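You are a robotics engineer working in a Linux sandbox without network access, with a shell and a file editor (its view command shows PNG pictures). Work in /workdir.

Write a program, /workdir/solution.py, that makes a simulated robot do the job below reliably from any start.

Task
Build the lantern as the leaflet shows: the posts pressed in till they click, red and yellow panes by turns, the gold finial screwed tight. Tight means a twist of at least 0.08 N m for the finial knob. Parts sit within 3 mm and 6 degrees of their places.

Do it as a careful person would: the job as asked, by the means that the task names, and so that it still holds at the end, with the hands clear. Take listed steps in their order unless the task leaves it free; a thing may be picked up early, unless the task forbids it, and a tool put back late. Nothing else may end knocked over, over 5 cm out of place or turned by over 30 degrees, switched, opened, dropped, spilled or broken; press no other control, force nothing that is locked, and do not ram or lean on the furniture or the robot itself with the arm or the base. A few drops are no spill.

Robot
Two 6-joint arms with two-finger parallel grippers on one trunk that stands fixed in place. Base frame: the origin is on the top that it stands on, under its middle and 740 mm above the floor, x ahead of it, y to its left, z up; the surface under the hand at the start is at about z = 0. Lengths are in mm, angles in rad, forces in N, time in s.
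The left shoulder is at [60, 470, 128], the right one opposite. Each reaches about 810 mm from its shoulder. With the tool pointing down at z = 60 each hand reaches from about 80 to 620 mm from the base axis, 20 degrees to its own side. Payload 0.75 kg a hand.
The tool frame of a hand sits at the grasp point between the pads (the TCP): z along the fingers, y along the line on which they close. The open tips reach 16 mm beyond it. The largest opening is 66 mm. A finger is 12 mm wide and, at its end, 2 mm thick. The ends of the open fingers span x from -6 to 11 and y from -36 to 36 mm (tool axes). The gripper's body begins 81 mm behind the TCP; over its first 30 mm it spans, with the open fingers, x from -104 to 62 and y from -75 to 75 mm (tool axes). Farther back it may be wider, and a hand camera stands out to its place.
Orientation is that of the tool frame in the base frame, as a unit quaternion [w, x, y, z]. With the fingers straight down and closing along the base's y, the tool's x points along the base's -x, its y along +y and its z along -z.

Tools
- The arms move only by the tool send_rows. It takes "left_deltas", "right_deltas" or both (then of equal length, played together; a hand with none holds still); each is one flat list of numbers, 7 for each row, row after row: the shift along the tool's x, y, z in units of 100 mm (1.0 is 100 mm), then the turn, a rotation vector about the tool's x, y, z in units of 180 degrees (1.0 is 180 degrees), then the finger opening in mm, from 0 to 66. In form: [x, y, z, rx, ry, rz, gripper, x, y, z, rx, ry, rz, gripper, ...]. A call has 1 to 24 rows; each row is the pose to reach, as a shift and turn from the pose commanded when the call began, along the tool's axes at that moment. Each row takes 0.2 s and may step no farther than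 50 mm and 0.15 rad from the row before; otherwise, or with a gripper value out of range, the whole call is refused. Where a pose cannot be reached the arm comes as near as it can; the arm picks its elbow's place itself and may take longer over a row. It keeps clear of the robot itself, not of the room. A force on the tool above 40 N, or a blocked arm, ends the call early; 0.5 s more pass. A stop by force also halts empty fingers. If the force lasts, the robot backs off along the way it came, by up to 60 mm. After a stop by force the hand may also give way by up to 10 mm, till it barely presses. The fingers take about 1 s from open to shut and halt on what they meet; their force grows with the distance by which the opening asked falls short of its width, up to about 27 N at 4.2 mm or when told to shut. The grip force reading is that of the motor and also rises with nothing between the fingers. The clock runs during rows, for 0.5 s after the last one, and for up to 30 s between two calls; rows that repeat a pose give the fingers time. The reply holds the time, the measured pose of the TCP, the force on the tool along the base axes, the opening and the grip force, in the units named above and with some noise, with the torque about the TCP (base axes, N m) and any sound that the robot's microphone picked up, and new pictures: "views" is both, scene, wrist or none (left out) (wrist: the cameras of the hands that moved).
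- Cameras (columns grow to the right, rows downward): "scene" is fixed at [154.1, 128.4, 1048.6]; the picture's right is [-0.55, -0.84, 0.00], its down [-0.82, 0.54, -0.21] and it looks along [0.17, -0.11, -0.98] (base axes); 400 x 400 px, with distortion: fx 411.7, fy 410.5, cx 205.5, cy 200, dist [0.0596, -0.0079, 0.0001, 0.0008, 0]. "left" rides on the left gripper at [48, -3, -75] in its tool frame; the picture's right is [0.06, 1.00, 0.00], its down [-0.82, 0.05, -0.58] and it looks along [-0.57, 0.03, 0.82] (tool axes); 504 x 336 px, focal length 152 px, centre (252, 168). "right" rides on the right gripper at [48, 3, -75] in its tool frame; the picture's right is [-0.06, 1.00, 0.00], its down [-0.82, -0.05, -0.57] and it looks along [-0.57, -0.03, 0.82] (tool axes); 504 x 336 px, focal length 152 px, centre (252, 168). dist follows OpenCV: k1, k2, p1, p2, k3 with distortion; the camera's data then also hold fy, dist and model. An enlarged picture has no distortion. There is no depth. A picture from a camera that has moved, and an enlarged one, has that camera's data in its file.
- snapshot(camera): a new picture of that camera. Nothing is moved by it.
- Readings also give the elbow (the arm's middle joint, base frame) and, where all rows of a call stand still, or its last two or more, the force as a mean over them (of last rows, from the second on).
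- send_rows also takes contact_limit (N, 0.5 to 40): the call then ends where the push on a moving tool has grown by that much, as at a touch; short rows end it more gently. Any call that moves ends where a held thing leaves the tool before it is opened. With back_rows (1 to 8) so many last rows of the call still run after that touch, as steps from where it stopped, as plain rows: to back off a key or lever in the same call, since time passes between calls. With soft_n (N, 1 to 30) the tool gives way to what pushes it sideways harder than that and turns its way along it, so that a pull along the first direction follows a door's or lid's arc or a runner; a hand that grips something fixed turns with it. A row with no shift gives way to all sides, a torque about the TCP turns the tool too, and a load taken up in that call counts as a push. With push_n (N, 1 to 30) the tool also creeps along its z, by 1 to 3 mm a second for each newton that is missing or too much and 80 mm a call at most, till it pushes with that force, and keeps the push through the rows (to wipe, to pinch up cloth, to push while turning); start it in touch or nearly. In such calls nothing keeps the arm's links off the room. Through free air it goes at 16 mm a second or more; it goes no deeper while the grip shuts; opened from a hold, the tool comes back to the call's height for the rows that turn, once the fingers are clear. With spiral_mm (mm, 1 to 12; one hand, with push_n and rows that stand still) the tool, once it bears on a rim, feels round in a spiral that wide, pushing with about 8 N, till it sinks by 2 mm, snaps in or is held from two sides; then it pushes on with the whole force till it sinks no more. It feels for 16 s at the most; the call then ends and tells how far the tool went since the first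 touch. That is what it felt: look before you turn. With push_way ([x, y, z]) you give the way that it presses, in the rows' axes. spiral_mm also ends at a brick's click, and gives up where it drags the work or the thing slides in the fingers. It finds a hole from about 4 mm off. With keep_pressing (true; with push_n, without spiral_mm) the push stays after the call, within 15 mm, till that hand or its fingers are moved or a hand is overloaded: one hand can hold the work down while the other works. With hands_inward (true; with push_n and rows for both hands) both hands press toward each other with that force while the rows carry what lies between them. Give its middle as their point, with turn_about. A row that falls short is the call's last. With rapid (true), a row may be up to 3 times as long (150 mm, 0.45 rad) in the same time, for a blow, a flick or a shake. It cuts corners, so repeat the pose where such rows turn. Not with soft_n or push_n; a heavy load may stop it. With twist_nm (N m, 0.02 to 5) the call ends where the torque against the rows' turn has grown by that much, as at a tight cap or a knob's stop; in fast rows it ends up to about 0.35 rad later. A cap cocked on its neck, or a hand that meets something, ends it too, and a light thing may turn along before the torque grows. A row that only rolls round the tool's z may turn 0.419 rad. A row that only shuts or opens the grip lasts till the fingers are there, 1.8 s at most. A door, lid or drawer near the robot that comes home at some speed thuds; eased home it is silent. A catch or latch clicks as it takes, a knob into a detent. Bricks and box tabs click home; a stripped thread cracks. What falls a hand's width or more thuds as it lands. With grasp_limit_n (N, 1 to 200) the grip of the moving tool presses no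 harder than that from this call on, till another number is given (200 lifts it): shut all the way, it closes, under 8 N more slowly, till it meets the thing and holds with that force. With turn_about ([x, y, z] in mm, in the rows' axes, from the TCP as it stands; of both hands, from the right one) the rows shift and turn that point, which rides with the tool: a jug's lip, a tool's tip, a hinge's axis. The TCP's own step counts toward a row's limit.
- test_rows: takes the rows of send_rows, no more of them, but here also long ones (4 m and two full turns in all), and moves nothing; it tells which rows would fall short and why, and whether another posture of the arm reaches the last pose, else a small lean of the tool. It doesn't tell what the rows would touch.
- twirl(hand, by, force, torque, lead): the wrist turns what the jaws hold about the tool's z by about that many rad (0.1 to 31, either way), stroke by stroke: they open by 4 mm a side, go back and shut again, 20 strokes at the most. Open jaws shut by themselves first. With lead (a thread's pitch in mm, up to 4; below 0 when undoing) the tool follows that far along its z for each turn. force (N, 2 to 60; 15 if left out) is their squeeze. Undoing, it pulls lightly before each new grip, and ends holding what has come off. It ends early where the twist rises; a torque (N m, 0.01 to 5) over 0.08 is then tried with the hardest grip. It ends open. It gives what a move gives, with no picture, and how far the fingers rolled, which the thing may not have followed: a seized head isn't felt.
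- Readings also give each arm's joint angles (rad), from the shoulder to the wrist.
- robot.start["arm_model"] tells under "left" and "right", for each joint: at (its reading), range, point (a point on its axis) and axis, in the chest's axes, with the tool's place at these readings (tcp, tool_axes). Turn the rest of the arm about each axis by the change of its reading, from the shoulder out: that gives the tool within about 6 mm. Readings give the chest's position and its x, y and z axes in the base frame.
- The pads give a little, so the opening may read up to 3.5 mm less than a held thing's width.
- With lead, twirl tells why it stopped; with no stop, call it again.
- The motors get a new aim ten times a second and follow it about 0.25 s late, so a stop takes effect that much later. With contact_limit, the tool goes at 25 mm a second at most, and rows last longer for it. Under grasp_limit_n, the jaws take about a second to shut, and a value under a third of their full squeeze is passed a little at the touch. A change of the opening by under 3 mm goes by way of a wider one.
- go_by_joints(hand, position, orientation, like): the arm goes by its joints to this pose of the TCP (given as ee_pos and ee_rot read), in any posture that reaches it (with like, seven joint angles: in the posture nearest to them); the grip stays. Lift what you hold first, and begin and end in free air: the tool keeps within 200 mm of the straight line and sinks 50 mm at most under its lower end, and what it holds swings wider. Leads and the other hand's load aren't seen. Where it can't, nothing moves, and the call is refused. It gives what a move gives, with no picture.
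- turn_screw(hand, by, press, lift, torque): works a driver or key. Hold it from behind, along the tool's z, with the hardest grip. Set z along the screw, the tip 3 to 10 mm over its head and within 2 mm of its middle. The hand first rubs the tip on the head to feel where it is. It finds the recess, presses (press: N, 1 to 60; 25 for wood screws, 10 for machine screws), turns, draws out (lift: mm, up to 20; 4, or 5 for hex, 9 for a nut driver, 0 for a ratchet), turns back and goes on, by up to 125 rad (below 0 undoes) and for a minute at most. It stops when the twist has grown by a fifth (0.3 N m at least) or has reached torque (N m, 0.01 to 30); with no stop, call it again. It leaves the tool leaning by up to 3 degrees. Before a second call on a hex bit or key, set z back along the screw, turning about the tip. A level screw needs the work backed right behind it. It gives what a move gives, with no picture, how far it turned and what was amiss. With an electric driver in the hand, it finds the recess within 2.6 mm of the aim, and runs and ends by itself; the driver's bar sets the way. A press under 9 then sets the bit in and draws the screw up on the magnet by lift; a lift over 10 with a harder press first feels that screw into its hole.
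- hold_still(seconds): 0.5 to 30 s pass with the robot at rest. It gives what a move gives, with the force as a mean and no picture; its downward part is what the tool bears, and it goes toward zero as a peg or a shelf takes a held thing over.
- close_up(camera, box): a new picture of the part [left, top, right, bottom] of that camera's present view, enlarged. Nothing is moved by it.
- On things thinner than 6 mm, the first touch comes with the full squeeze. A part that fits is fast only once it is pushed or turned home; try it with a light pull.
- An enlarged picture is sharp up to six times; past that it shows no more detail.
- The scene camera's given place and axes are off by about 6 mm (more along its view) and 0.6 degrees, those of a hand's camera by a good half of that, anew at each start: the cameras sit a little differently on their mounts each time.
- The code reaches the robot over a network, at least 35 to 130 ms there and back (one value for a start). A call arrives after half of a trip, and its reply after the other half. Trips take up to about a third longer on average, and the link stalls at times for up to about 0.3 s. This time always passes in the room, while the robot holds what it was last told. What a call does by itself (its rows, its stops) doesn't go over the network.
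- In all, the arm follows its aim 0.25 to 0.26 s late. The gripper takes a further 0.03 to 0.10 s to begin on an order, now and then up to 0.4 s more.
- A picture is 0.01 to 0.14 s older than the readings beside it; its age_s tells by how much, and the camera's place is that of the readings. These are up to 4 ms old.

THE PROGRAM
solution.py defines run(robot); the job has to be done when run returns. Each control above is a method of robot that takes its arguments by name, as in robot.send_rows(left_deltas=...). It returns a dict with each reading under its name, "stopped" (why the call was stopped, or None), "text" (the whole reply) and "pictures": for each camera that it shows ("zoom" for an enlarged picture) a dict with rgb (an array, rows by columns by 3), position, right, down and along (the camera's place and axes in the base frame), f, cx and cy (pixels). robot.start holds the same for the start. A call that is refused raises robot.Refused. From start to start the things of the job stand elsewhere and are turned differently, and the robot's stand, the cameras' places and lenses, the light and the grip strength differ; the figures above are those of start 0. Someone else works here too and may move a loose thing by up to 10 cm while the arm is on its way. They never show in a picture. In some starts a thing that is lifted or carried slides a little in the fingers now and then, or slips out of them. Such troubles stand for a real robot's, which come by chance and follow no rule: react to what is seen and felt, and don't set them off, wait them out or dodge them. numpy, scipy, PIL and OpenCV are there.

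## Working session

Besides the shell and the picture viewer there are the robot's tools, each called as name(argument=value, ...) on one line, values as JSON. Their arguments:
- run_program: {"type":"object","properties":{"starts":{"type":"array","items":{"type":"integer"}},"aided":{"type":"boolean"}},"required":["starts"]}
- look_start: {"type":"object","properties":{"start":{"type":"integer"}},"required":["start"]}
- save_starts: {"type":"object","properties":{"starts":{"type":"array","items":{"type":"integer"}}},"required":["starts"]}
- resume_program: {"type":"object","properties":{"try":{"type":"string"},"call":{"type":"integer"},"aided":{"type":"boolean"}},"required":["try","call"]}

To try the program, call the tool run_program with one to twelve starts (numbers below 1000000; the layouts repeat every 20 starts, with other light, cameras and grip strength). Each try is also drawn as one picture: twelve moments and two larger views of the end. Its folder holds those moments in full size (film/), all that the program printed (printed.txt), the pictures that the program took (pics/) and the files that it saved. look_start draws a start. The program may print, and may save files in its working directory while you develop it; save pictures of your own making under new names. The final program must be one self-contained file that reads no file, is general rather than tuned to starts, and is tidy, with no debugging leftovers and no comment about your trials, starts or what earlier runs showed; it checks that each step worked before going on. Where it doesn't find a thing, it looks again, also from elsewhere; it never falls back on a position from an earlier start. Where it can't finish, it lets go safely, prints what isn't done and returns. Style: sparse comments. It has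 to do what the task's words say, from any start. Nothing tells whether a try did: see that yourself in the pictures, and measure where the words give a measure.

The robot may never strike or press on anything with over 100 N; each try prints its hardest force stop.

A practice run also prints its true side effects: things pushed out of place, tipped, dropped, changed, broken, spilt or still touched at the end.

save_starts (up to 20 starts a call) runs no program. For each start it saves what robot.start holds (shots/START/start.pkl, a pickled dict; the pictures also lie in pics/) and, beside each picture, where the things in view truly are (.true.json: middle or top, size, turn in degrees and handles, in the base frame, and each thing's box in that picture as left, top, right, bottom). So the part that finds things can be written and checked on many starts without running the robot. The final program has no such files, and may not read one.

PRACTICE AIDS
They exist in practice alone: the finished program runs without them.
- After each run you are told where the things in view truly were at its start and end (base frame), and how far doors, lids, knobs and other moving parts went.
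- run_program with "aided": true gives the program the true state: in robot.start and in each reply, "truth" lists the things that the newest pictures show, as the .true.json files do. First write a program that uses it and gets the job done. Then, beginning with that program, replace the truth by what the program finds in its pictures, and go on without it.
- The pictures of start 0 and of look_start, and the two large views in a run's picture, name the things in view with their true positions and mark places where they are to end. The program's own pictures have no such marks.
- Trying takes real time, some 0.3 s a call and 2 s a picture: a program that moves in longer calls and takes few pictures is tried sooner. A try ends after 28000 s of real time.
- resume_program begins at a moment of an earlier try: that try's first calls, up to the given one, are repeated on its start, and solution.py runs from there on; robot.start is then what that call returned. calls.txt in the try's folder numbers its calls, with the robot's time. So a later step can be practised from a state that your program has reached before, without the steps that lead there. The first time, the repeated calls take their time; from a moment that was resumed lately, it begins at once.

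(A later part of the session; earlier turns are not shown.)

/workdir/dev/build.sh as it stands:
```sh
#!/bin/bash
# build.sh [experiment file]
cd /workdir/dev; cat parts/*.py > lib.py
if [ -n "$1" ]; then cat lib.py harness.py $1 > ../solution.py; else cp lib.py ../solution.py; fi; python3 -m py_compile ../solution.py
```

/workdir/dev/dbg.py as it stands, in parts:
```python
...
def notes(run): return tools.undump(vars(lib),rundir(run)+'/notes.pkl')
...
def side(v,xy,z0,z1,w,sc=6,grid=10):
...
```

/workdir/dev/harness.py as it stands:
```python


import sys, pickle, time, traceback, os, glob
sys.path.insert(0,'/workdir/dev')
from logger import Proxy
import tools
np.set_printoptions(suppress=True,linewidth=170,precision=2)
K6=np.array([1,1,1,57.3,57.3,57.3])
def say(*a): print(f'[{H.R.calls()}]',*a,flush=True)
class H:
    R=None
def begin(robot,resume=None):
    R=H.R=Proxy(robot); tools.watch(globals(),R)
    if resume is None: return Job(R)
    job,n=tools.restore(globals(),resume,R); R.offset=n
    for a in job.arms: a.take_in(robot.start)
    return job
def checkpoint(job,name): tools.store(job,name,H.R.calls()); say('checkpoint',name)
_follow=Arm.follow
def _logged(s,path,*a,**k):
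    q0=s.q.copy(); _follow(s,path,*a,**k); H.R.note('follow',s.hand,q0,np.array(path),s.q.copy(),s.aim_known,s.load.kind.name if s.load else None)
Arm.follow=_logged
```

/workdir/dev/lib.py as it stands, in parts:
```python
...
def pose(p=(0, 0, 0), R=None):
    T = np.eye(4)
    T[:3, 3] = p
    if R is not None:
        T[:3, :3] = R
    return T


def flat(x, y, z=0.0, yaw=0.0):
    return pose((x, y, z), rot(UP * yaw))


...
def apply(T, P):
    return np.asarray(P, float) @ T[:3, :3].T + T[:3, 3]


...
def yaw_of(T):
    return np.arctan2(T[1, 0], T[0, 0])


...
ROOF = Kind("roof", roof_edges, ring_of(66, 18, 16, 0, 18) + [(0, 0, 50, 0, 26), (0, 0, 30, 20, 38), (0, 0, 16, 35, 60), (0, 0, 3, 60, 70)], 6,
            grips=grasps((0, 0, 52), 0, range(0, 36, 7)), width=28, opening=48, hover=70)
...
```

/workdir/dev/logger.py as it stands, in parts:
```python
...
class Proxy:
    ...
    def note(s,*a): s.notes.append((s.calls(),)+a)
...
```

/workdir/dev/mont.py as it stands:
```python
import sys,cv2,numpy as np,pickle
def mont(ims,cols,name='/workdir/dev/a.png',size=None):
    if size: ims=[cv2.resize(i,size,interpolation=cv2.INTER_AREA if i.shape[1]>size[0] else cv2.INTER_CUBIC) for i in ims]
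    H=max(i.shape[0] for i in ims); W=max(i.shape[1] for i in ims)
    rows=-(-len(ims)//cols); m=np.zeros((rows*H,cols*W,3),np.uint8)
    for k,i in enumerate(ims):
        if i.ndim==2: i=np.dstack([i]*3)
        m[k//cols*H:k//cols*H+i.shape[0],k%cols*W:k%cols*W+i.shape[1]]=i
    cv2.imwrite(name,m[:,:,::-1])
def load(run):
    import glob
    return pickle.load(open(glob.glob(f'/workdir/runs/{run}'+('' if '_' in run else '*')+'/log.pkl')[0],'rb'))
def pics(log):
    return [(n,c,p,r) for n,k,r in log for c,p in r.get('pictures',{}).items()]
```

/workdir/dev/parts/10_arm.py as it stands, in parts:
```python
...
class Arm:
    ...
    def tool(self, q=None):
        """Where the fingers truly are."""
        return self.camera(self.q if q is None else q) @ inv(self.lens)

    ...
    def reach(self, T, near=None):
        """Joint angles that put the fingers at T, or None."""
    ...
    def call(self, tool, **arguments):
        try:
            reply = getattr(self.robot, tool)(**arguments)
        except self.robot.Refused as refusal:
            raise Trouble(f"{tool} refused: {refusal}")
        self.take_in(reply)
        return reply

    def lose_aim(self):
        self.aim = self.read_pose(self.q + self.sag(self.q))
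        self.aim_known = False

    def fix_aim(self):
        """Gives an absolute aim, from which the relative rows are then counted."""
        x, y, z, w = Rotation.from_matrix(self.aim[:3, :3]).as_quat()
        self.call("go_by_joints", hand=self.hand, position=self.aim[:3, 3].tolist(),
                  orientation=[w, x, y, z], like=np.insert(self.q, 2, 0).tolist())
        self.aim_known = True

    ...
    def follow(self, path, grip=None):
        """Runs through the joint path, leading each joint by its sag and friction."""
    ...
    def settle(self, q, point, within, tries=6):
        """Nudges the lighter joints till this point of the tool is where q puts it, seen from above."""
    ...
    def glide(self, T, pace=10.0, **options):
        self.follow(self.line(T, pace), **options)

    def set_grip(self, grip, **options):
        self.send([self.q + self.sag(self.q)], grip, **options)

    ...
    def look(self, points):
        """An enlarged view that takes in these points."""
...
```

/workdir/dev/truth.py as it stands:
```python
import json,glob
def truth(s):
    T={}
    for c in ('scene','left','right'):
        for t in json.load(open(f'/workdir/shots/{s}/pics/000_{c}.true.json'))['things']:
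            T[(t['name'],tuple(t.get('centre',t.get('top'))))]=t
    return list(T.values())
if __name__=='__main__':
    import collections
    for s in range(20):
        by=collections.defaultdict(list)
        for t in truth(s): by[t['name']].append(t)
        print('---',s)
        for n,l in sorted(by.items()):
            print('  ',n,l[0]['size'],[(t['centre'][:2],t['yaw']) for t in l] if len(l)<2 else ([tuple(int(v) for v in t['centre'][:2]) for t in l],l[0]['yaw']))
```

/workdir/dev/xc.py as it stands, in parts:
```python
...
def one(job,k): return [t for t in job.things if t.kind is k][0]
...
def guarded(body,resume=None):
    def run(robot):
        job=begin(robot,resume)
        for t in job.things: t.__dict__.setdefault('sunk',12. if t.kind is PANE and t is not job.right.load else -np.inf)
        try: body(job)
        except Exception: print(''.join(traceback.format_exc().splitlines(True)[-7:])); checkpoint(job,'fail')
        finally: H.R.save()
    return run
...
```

```bash
cd /workdir/dev; cat > t1.py <<'E'
from dbg import *
N=notes('022')
ims=[side(n[3],n[4][:2],205,265,25,7) for n in N if n[1]=='side']
mont(ims,5)
for n,k,r in load('022'):
    if n.startswith('twirl'): print(r['time'],r['right_joint angles'],r['right_ee_pos'],r['right_torque'],r['right_finger_gap'],r['left_ee_pos'],[x for x in r if not x.startswith(('left','right'))])
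E
python3 t1.py; tail -12 ../runs/022_start0/calls.txt
```

```text
866.2 [1.072, 0.382, 0.0, 0.955, 0.009, 1.789, 2.536] [279.7, -63.8, 254.1] [0.28, -0.09, 0.06] 25.9 [232.1, 68.5, 225.4] ['stopped', 'text', 'time', 'chest position', 'chest axes', 'stops so far', 'fingers rolled', 'strokes', 'pictures']
919.8 [1.073, 0.384, 0.0, 0.953, 0.01, 1.787, 2.525] [279.0, -62.1, 253.6] [-0.2, 0.2, 0.04] 59.8 [232.3, 68.7, 225.4] ['stopped', 'text', 'time', 'chest position', 'chest axes', 'stops so far', 'fingers rolled', 'strokes', 'pictures']
946.4 [1.07, 0.386, 0.0, 0.942, 0.012, 1.794, 2.88] [280.7, -62.7, 255.6] [0.17, 0.0, 0.08] 25.9 [232.3, 68.7, 225.4] ['stopped', 'text', 'time', 'chest position', 'chest axes', 'stops so far', 'fingers rolled', 'strokes', 'pictures']
470 822.4 s send_rows
471 824.4 s send_rows
472 824.5 s close_up
473 826.9 s send_rows
474 827.0 s close_up
475 827.8 s send_rows
476 866.2 s twirl
477 866.3 s close_up
478 919.8 s twirl
479 919.9 s close_up
480 946.4 s twirl
481 946.4 s close_up
```

View /workdir/dev/a.png

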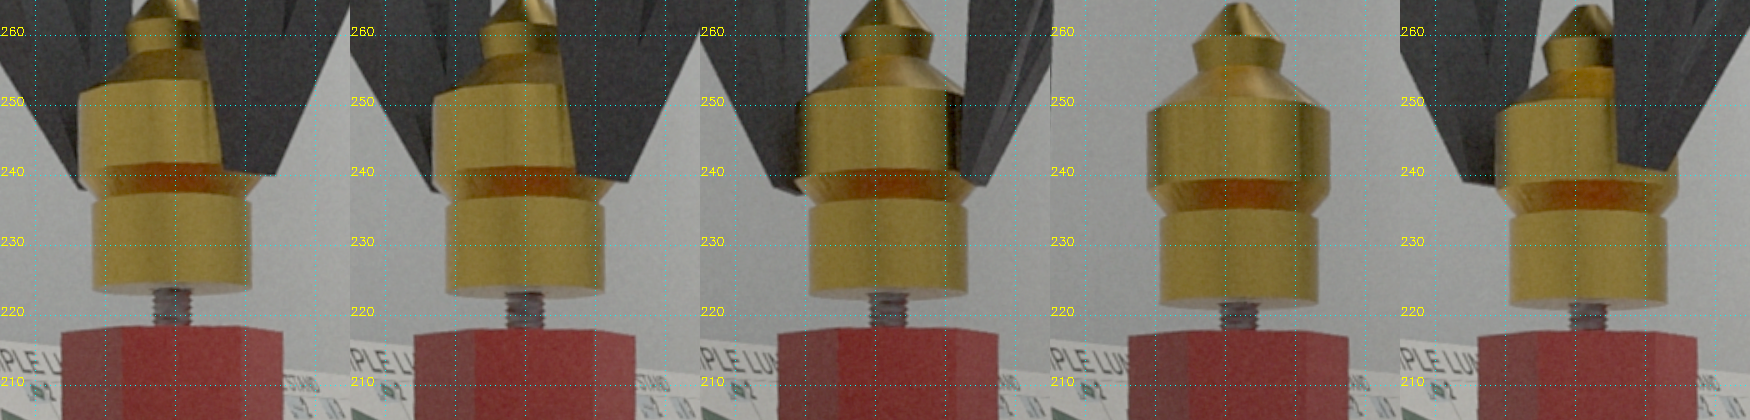

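```bash
cd /workdir/dev; cat > b13.py <<'E'
def roll(b,by,pace=0.4,rest=2,**o):
    n=int(abs(by)/pace)+1
    rows=[[0,0,0,0,0,by*min(k,n)/n/np.pi,b.grip] for k in range(1,n+rest+1)]
    r=b.call('send_rows',**{b.hand+'_deltas':np.ravel(rows).tolist()},**o)
    b.aim=b.aim@flat(0,0,0,by)
    if r['stopped']: b.lose_aim()
    return r
def body(job):
    a,b=job.arms
    ro=one(job,ROOF); t=b.load; b.load=None; job.things.remove(t)
    S=apply(ro.T,(0,0,60))
    b.lose_aim(); b.set_grip(40); b.fix_aim()
    a.glide(a.tool()@pose((0,0,-70)),15)
    side=lambda tag: H.R.note('side',tag,a.look(S+np.array([(0,0,-3),(0,0,25),(14,0,0),(-14,0,0)])),S)
    z=4.0; say(b.limits[5])
    for j in range(8):
        b.grip=40; roll(b,-2.6-b.q[5]); b.fix_aim()
        q=b.reach(flat(*S[:2],S[2]+z+30,yaw_of(b.tool()))@pose((0,0,0),np.diag([1.,-1,-1])),b.q)
        b.follow([q]); b.settle(q,(0,0,10),.7,3)
        b.set_grip(0,grasp_limit_n=6); r=H.R.log[-1][2]; say('grip',b.gap,r['right_grasp_force'],(b.tool()[:3,3]-S).round(1),b.tool()[:2,2]*57.3)
        q5=b.q[5]; r=roll(b,5.2,0.26,twist_nm=0.06)
        say('rolled %.2f'%(b.q[5]-q5),r['right_torque'],r['right_contact_force'],r['stopped'] and r['stopped'][:110],b.heard,r['time']); z-=(b.q[5]-q5)/6.28; side('s')
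        if r['stopped']: break
    checkpoint(job,'seated')
    b.grip=40; b.set_grip(40); roll(b,-b.q[5]); b.fix_aim(); b.set_grip(0,grasp_limit_n=200)
    q5=b.q[5]; tot=0
    for k in range(30):
        d=.01 if k<12 else .02
        r=roll(b,d,rest=2); tot+=d
        say('aim %.0f q %.0f'%(tot*1e3,(b.q[5]-q5)*1e3),r['right_torque'][2],b.gap,b.heard,r['stopped'])
        if b.heard: break
run=guarded(body,'/workdir/runs/022_start0/cp_onstud.pkl')
E
cat xc.py b13.py > x13.py; ./build.sh x13.py
```

```text
(no output)
```

resume_program(try="022_start0", call=481)

```text
start 0: the program ran to its end; ended at 1077 s after 77 calls; force stops 0; side effects: lantern finial is still touched; picture: runs/023_start0/film.png
truly, at the start (base frame, mm): electric candle middle [451.0, -21.0, 36.0], turned -78.0 degrees; red pane middle [397.0, -265.0, 71.0], turned -86.0 degrees; red pane middle [438.0, -262.0, 71.0], turned -86.0 degrees; yellow pane middle [443.0, -342.0, 71.0], turned -86.0 degrees; red pane middle [483.0, -260.0, 71.0], turned -86.0 degrees; yellow pane middle [488.0, -339.0, 71.0], turned -86.0 degrees; lantern frame middle [191.0, 188.0, 7.0], turned -35.0 degrees; lantern roof middle [187.0, -296.0, 35.0], turned 13.0 degrees; lantern post middle [404.0, 239.0, 79.0], turned 110.0 degrees; lantern post middle [422.0, 190.0, 79.0], turned 110.0 degrees; lantern post middle [440.0, 142.0, 79.0], turned 110.0 degrees; lantern post middle [453.0, 257.0, 79.0], turned 110.0 degrees; lantern post middle [471.0, 208.0, 79.0], turned 110.0 degrees; lantern post middle [489.0, 160.0, 79.0], turned 110.0 degrees; finial knob middle [326.0, -220.0, 22.0], turned 84.0 degrees; post holder middle [447.0, 199.0, 9.0], turned -70.0 degrees
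truly, at the end (base frame, mm): red pane middle [317.0, -16.0, 84.0], turned -31.0 degrees; yellow pane middle [256.0, -19.0, 84.0], turned -151.0 degrees; red pane middle [230.0, -69.0, 84.0], turned -91.0 degrees; lantern frame middle [286.0, -70.0, 159.0], turned -32.0 degrees; lantern roof middle [286.0, -70.0, 192.0], turned 27.0 degrees; lantern post middle [344.0, -105.0, 92.0], turned 89.0 degrees; lantern post middle [345.0, -37.0, 92.0], turned 89.0 degrees; lantern post middle [226.0, -103.0, 92.0], turned 59.0 degrees; lantern post middle [287.0, -2.0, 92.0], turned 89.0 degrees; lantern post middle [227.0, -35.0, 92.0], turned 74.0 degrees; finial knob middle [285.0, -70.0, 239.0], turned -168.0 degrees; lantern base middle [286.0, -70.0, 15.0], turned -91.0 degrees; post holder middle [447.0, 199.0, 9.0], turned -70.0 degrees; yellow price ticket middle [216.0, 400.0, 23.0], turned -90.0 degrees; front stop middle [264.0, 400.0, 30.0], turned -90.0 degrees; small yellow cup middle [350.0, 372.0, 30.0], turned -65.0 degrees
[478] [-2.97  2.97]
[482] grip 28.1 0.1 [-0.2 -0.9 35. ] [ 0.06 -0.34]
[483] rolled 5.19 [0.27, -0.01, 0.04] [-4.4, -7.0, -2.3] None  966.7
[488] grip 26.6 4.1 [ 0.7 -0.4 34.3] [0.02 0.  ]
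[489] rolled 5.19 [-0.27, 0.05, 0.03] [3.2, 7.0, 2.3] None  982.9
[495] grip 31.7 0.2 [ 0.4 -0.4 32.8] [ 0.04 -0.12]
[496] rolled 5.19 [-0.08, -0.02, 0.1] [-0.6, -0.4, 0.7] None  995.9
[504] grip 26.3 7.0 [ 1.  -0.8 32.3] [ 0.26 -0.1 ]
[505] rolled 5.19 [-0.25, 0.04, 0.03] [3.3, 5.6, 1.6] None  1014.6
[510] grip 31.3 0.1 [-0.2 -0.4 30.3] [-0.1  -0.14]
[511] rolled 5.19 [0.17, -0.25, -0.01] [-0.4, -1.9, -0.5] None  1026.8
[516] grip 31.3 0.1 [ 0.5 -0.6 32.8] [0.14 0.03]
[517] rolled 2.79 [-0.2, 0.14, -0.09] [0.7, 1.8, 1.6] stopped in row 13 (right hand): the torque grew by the amount asked; the commanded pose is now the measured on  1037.3
[518] checkpoint seated
[523] aim 10 q 7 0.07 25.6  None
[524] aim 20 q 14 0.02 25.6  None
[525] aim 30 q 28 0.03 25.6  None
[526] aim 40 q 34 0.01 25.6  None
[527] aim 50 q 48 0.02 25.6  None
[528] aim 60 q 53 0.07 25.6  None
[529] aim 70 q 63 0.08 25.6  None
[530] aim 80 q 72 0.09 25.6  None
[531] aim 90 q 77 0.06 25.6  None
[532] aim 100 q 79 0.18 25.6  None
[533] aim 110 q 91 0.19 25.6  None
[534] aim 120 q 95 0.2 25.6  None
[535] aim 140 q 103 0.28 25.6  None
[536] aim 160 q 121 0.28 25.6  None
[537] aim 180 q 142 0.24 25.6  None
[538] aim 200 q 172 0.28 25.6  None
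[539] aim 220 q 191 0.26 25.6  None
[540] aim 240 q 215 0.2 25.6  None
[541] aim 260 q 233 0.23 25.6  None
[542] aim 280 q 252 0.33 25.6  None
[543] aim 300 q 269 0.25 25.6  None
[544] aim 320 q 287 0.3 25.6  None
[545] aim 340 q 302 0.32 25.6  None
[546] aim 360 q 313 0.38 25.6  None
[547] aim 380 q 336 0.38 25.6  None
[548] aim 400 q 350 0.42 25.6  None
[549] aim 420 q 376 0.34 25.6  None
[550] aim 440 q 395 0.38 25.2  None
[551] aim 460 q 418 0.41 25.2  None
[552] aim 480 q 437 0.36 25.6  None
real time 301 calls 552
```

```bash
cd /workdir/dev; ls; wc -l parts/*; cat parts/00_head.py parts/10_arm.py
```

```text
__pycache__
a.png
b10.py
b11.py
b12.py
b13.py
b8.py
b9.py
basepos.py
build.sh
cal.pkl
d005.pkl
dbg.py
e1.py
e10.py
e11.py
e12.py
e13.py
e14.py
e15.py
e16.py
e2.py
e3.py
e4.py
e5.py
e6.py
e7.py
e8.py
e9.py
harness.py
kin.py
lib.py
logger.py
mont.py
parts
parts_old1
roofT.pkl
scenes0.png
scenes1.png
t1.py
t2.py
t3.py
t4.py
tools.py
truth.py
vis0.py
x1.py
x10.py
x11.py
x12.py
x13.py
x2.py
x3.py
x4.py
x5.py
x6.py
x7.py
x8.py
x9.py
xc.py
   90 parts/00_head.py
  278 parts/10_arm.py
  190 parts/20_vision.py
  168 parts/30_shapes.py
   99 parts/40_room.py
   24 parts/50_spot.py
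  103 parts/60_job.py
  138 parts/70_handle.py
 1090 total
"""Builds the New Year lantern: candle, posts, panes, frame, roof, finial.

Lengths are in mm, angles in rad, poses are 4 x 4 matrices in the base frame.
"""
import cv2
import numpy as np
from scipy.ndimage import gaussian_filter1d
from scipy.optimize import least_squares
from scipy.sparse.csgraph import dijkstra
from scipy.spatial.transform import Rotation

DEG = np.pi / 180
SIXTH = np.pi / 3
UP = np.array([0.0, 0.0, 1.0])


class Trouble(Exception):
    """A step did not work out."""


# ---------------------------------------------------------------- poses

def rot(v):
    return cv2.Rodrigues(np.array(v, float))[0]


def rotvec(R):
    return Rotation.from_matrix(R).as_rotvec()


def pose(p=(0, 0, 0), R=None):
    T = np.eye(4)
    T[:3, 3] = p
    if R is not None:
        T[:3, :3] = R
    return T


def flat(x, y, z=0.0, yaw=0.0):
    return pose((x, y, z), rot(UP * yaw))


def inv(T):
    return pose(-T[:3, :3].T @ T[:3, 3], T[:3, :3].T)


def step(x):
    return pose(x[:3], rot(x[3:]))


def gap_between(A, B):
    """Shift and turn from pose A to pose B, along A's axes."""
    D = inv(A) @ B
    return np.r_[D[:3, 3], rotvec(D[:3, :3])]


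def carried(T):
    """The matrix that gives a small shift and turn of frame T as one of its parent frame."""
    R = T[:3, :3]
    return np.block([[R, np.cross(T[:3, 3], R.T).T], [np.zeros((3, 3)), R]])


def apply(T, P):
    return np.asarray(P, float) @ T[:3, :3].T + T[:3, 3]


def raised(T, dz):
    return pose(UP * dz) @ T


def yaw_of(T):
    return np.arctan2(T[1, 0], T[0, 0])


def wrap(a, period=2 * np.pi):
    return (a + period / 2) % period - period / 2


def polar(r, a, z=0.0):
    return np.array([r * np.cos(a), r * np.sin(a), z])


def pointing(p, heading, lean=0.0):
    """Tool pose whose camera looks toward `heading`, the fingers leaning that way."""
    return pose(p, rot(UP * heading) @ np.diag([-1.0, 1, -1]) @ rot((0, -lean, 0)))


def norm(v):
    return np.linalg.norm(v, axis=-1)


# ---------------------------------------------------------------- arms

JOINTS = [0, 1, 3, 4, 5, 6]
STIFFNESS = np.array([43, 265, 227, 78, 37, 10.4])
FRICTION = np.array([2.2, 5.6, 8.3, 2.7, 2.7, 2.0]) * 1e-3
MASSES = np.array([0.56, 0.69, 0.02, 0.05])
FULL_OPEN = 66.0
PADS = np.array([3.0, 0.0, 10.0])
FINGER = np.array([(8.2, 0, 18), (-1.7, 0, 18), (-1.7, 2, 18), (8.2, 2, 18),
                   (26, 6, -60), (-30, 6, -60), (-30, 36, -60), (26, 36, -60)])


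class Arm:
    """One arm: its kinematics as read, its calibration, and a servo for its soft joints."""

    def __init__(self, robot, hand):
        self.robot, self.hand = robot, hand
        start = robot.start
        model = start["arm_model"][hand]
        chest = np.array(start[hand + "_ee_pos"]) - model["tcp"]
        self.at = np.array(model["at"])[JOINTS]
        self.limits = np.array(model["range"])[JOINTS] + (0.08, -0.08)
        self.limits[2, 0] = 0.25
        self.points = np.array(model["point"])[JOINTS] + chest
        self.axes = np.array(model["axis"])[JOINTS]
        self.axes /= norm(self.axes)[:, None]
        self.cross = np.array([np.cross(np.eye(3), a) for a in self.axes])
        self.home = pose(model["tcp"] + chest,
                         Rotation.from_matrix(np.array(model["tool_axes"]).T).as_matrix())
        self.shoulder = self.points[1]
        self.side = np.sign(self.shoulder[1])
        self.lens_data = start["pictures"][hand]
        self.mount = inv(self.home) @ camera_pose(self.lens_data)
        self.lens = self.mount.copy()
        self.error = np.zeros(15)
        self.grip = FULL_OPEN
        self.load, self.hold = None, np.eye(4)
        self.heard = ""
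        self.take_in(start)
        self.aim = self.read_pose(self.q + self.sag(self.q))
        self.aim_known = False

    def links(self, q):
        """Each link's displacement from the model's posture; q may be a stack."""
        turn = (q - self.at)[..., None, None]
        R = np.eye(3) + np.sin(turn) * self.cross + (1 - np.cos(turn)) * (self.cross @ self.cross)
        T = np.zeros(R.shape[:-2] + (4, 4))
        T[..., :3, :3] = R
        T[..., :3, 3] = self.points - (R @ self.points[..., None])[..., 0]
        T[..., 3, 3] = 1
        for i in range(1, 6):
            T[..., i, :, :] = T[..., i - 1, :, :] @ T[..., i, :, :]
        return T

    def read_pose(self, q):
        return self.links(q)[..., 5, :, :] @ self.home

    def camera(self, q, error=None):
        e = self.error if error is None else error
        return pose(e[12:]) @ self.read_pose(q + e[:6]) @ self.mount @ step(e[6:12])

    def tool(self, q=None):
        """Where the fingers truly are."""
        return self.camera(self.q if q is None else q) @ inv(self.lens)

    def screws(self, q):
        T = self.links(q)
        points = (T[:, :3, :3] @ self.points[..., None])[..., 0] + T[:, :3, 3]
        return points, (T[:, :3, :3] @ self.axes[..., None])[..., 0]

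    def jacobian(self, q, point):
        points, axes = self.screws(q)
        return np.c_[np.cross(axes, point - points), axes].T

    def solve(self, forward, T, q):
        for _ in range(25):
            F = forward(q)
            miss = np.r_[T[:3, 3] - F[:3, 3], 200 * rotvec(T[:3, :3] @ F[:3, :3].T)]
            if norm(miss) < 0.01:
                return q
            J = self.jacobian(q, F[:3, 3]) * np.repeat([1, 200], 3)[:, None]
            dq = np.linalg.solve(J.T @ J + np.eye(6), J.T @ miss)
            q = q + dq * min(1, 0.6 / abs(dq).max())
            q[2] = max(q[2], 0.04)
        return None

    def heading(self, p):
        return np.arctan2(p[1] - self.shoulder[1], p[0] - self.shoulder[0])

    def reach(self, T, near=None):
        """Joint angles that put the fingers at T, or None."""
        wrist = apply(T, (0, 0, -norm(self.points[4] - self.home[:3, 3])))
        span = norm(self.points[2] - self.shoulder) + norm(self.points[4] - self.points[2])
        if norm(wrist - self.shoulder) > span + 10:
            return None
        if near is None:
            heading = self.heading(wrist)
            roll = wrap(np.arctan2(-T[0, 1], T[1, 1]) - heading) * self.side
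            near = np.array([-heading * self.side, 0.4, 1.1, 0, 1.4, roll])
        q = self.solve(self.tool, T, near)
        if q is None or (q < self.limits[:, 0]).any() or (q > self.limits[:, 1]).any():
            return None
        return q

    def weight_levers(self, q):
        points, axes = self.screws(q)
        hand = apply(self.read_pose(q), [(0, 0, 0), (-100, 0, 0)])
        lever = [np.cross(axes, c - points)[:, 2] * (np.arange(6) <= last)
                 for c, last in zip((points[2], points[4], *hand), (1, 3, 5, 5))]
        return np.array(lever).T * 9.81e-3

    def sag(self, q):
        """How far the joints' aims lie from q when they just carry the arm."""
        return self.weight_levers(q) @ MASSES / STIFFNESS + (0, -0.0018, 0, 0, 0.001, 0)

    def band(self, q):
        """How far an aim may lead a joint before friction lets it go."""
        return FRICTION + (0, 0.48 * abs(self.sag(q)[1]), 0, 0, 0, 0)

    def take_in(self, reply):
        self.q = np.array(reply[self.hand + "_joint angles"])[JOINTS]
        self.gap = reply[self.hand + "_finger_gap"]
        self.sharpen(np.zeros(3), reply[self.hand + "_ee_pos"])
        self.heard += str(reply.get("heard", ""))

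    def sharpen(self, point, read):
        """Refines the rounded joint angles by the read place of a point of the tool."""
        place = apply(self.read_pose(self.q), point)
        J = self.jacobian(self.q, place)[:3]
        self.q = self.q + J.T @ np.linalg.solve(J @ J.T + 4e4 * np.eye(3), read - place)

    def call(self, tool, **arguments):
        try:
            reply = getattr(self.robot, tool)(**arguments)
        except self.robot.Refused as refusal:
            raise Trouble(f"{tool} refused: {refusal}")
        self.take_in(reply)
        return reply

    def lose_aim(self):
        self.aim = self.read_pose(self.q + self.sag(self.q))
        self.aim_known = False

    def fix_aim(self):
        """Gives an absolute aim, from which the relative rows are then counted."""
        x, y, z, w = Rotation.from_matrix(self.aim[:3, :3]).as_quat()
        self.call("go_by_joints", hand=self.hand, position=self.aim[:3, 3].tolist(),
                  orientation=[w, x, y, z], like=np.insert(self.q, 2, 0).tolist())
        self.aim_known = True

    def send(self, aims, grip=None, **options):
        """Sends joint aims as rows; raises Trouble if the robot stops."""
        self.grip = self.grip if grip is None else grip
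        todo = list(self.read_pose(np.array(aims)))
        while todo:
            rows, last = [], self.aim
            while todo and len(rows) < 24:
                d = gap_between(last, todo[0])
                n = int(max(norm(d[:3]) / 48, norm(d[3:]) / 0.145)) + 1
                last = last @ step(d / n) if n > 1 else todo.pop(0)
                d = gap_between(self.aim, last)
                rows.append([*d[:3] / 100, *d[3:] / np.pi, self.grip])
            reply = self.call("send_rows", **{self.hand + "_deltas": np.ravel(rows).tolist()}, **options)
            self.aim = last
            if reply["stopped"] or "out of reach" in reply["text"]:
                self.lose_aim()
            if reply["stopped"]:
                raise Trouble(f"{self.hand} arm stopped: {reply['stopped']}")

    def follow(self, path, grip=None):
        """Runs through the joint path, leading each joint by its sag and friction."""
        moves = np.diff([self.q, *path], axis=0)
        ways = np.sign(moves) * (abs(moves) > 1e-4)
        ways[:, abs(moves).sum(0) < 4e-4] = 0
        aims = [q + self.sag(q) + self.band(q) * way
                for q, way in zip([self.q, *path], [0.85 * ways[0], *ways])]
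        self.send(aims + [aims[-1]] * 2 + [path[-1] + self.sag(path[-1])], grip)

    def give(self, q, point, force):
        """How far the joints' aims must lead q for this point of the tool to exert the force."""
        J = self.jacobian(q, apply(self.tool(q), point))[:3]
        return J.T @ force / 1000 / STIFFNESS

    def press(self, T, point, force, rows=4):
        """Moves to T and then bears straight down with this force, in N, at the point."""
        path = self.line(T, 3)
        q = path[-1]
        lead = self.sag(q) + self.band(q) * (0, 1, 0, 0, 0, 0)
        load = self.give(q, point, -UP * force)
        self.send([p + lead for p in path] + [q + lead + load * min(k / rows, 1) for k in range(1, rows + 3)])

    def relax(self):
        self.send([self.q + self.sag(self.q)])

    def settle(self, q, point, within, tries=6):
        """Nudges the lighter joints till this point of the tool is where q puts it, seen from above."""
        goal = apply(self.tool(q), point)
        lead, rest = np.zeros(6), self.q
        for _ in range(tries):
            miss = (goal - apply(self.tool(), point))[:2]
            if norm(miss) < within:
                break
            J = self.jacobian(self.q, goal)[:2][:, [0, 4]]
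            dq = np.zeros(6)
            dq[[0, 4]] = np.linalg.solve(J, miss)
            dq[[0, 4]] *= abs(dq[[0, 4]]) * norm(J.T) > 0.5 * within
            target = np.where([1, 0, 0, 0, 1, 0], self.q + dq, rest)
            self.send([target + self.sag(q) + lead + 0.8 * self.band(q) * np.sign(dq)])
            lead += 0.6 * (target - self.q) * (dq != 0)
        return lead

    def strain(self, tools):
        """How awkward each of these tool poses is for the arm."""
        wrist = tools[..., :3, 3] - 200 * tools[..., :3, 2] - self.shoulder
        heading = np.arctan2(wrist[..., 1], wrist[..., 0])
        roll = wrap(np.arctan2(-tools[..., 0, 1], tools[..., 1, 1]) - heading)
        aside = tools[..., 1, 2] * np.cos(heading) - tools[..., 0, 2] * np.sin(heading)
        cost = (np.maximum(norm(wrist) - 555, 0) / 25) ** 2 + 0.25 * roll ** 2 + 3 * aside ** 2
        return np.where((norm(wrist) < 599) & (abs(roll) < 2.7), cost, np.inf)

    def spaced(self, corners, pace):
        """Rows along a joint path with these corners, easing in and out of each leg."""
        path = []
        for a, b in zip(corners, corners[1:]):
            probes = self.read_pose(np.linspace(a, b, 5))[:, :3, 3]
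            n = int(max(norm(np.diff(probes, axis=0)).sum() / pace, abs(b - a).max() / 0.11)) + 1
            rates = np.minimum(np.minimum(np.arange(1, n + 3), np.arange(n + 2, 0, -1)), 2.5)
            path += [a + (b - a) * s for s in np.cumsum(rates) / rates.sum()]
        return path

    def line(self, T, pace):
        """Joint path on the straight line from here to T."""
        here, q, path = self.tool(), self.q, []
        d = gap_between(here, T)
        n = int(max(norm(d[:3]) / pace, norm(d[3:]) * 150 / pace)) + 1
        for k in range(1, n + 1):
            q = self.solve(self.tool, here @ step(d * k / n), q)
            if q is None:
                raise Trouble(f"out of the {self.hand} arm's reach")
            path.append(q)
        return path

    def glide(self, T, pace=10.0, **options):
        self.follow(self.line(T, pace), **options)

    def set_grip(self, grip, **options):
        self.send([self.q + self.sag(self.q)], grip, **options)

    def held(self):
        return self.tool() @ self.hold

    def look(self, points):
        """An enlarged view that takes in these points."""
        whole = self.lens_data
        X = apply(inv(self.camera(self.q)), points)
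        X = X[X[:, 2] > 10]
        size = np.array(whole["rgb"].shape[1::-1])
        low, high = np.zeros(2), size
        if len(X):
            uv = np.clip((whole["cx"], whole["cy"]) + whole["f"] * X[:, :2] / X[:, 2:], 0, size)
            low, high = uv.min(0), uv.max(0)
        span = size * np.clip(np.ceil(((high - low) / size).max() * 168), 28, 160) / 168
        corner = np.clip((low + high - span) / 2, 0, size - span).round()
        box = [int(round(v)) for v in (*corner, *(corner + span))]
        picture = self.robot.close_up(camera=self.hand, box=box)["pictures"]["zoom"]
        self.sharpen(self.mount[:3, 3], picture["position"])
        view = View(picture, self.camera(self.q))
        view.q, view.arm, view.tool = self.q, self, self.tool()
        for side in (1, -1):
            view.cover(apply(view.tool, (FINGER + (0, self.gap / 2, 0)) * (1, side, 1)))
        return view


def camera_pose(picture):
    R = np.array([picture["right"], picture["down"], picture["along"]]).T
    return pose(picture["position"], Rotation.from_matrix(R).as_matrix())
```

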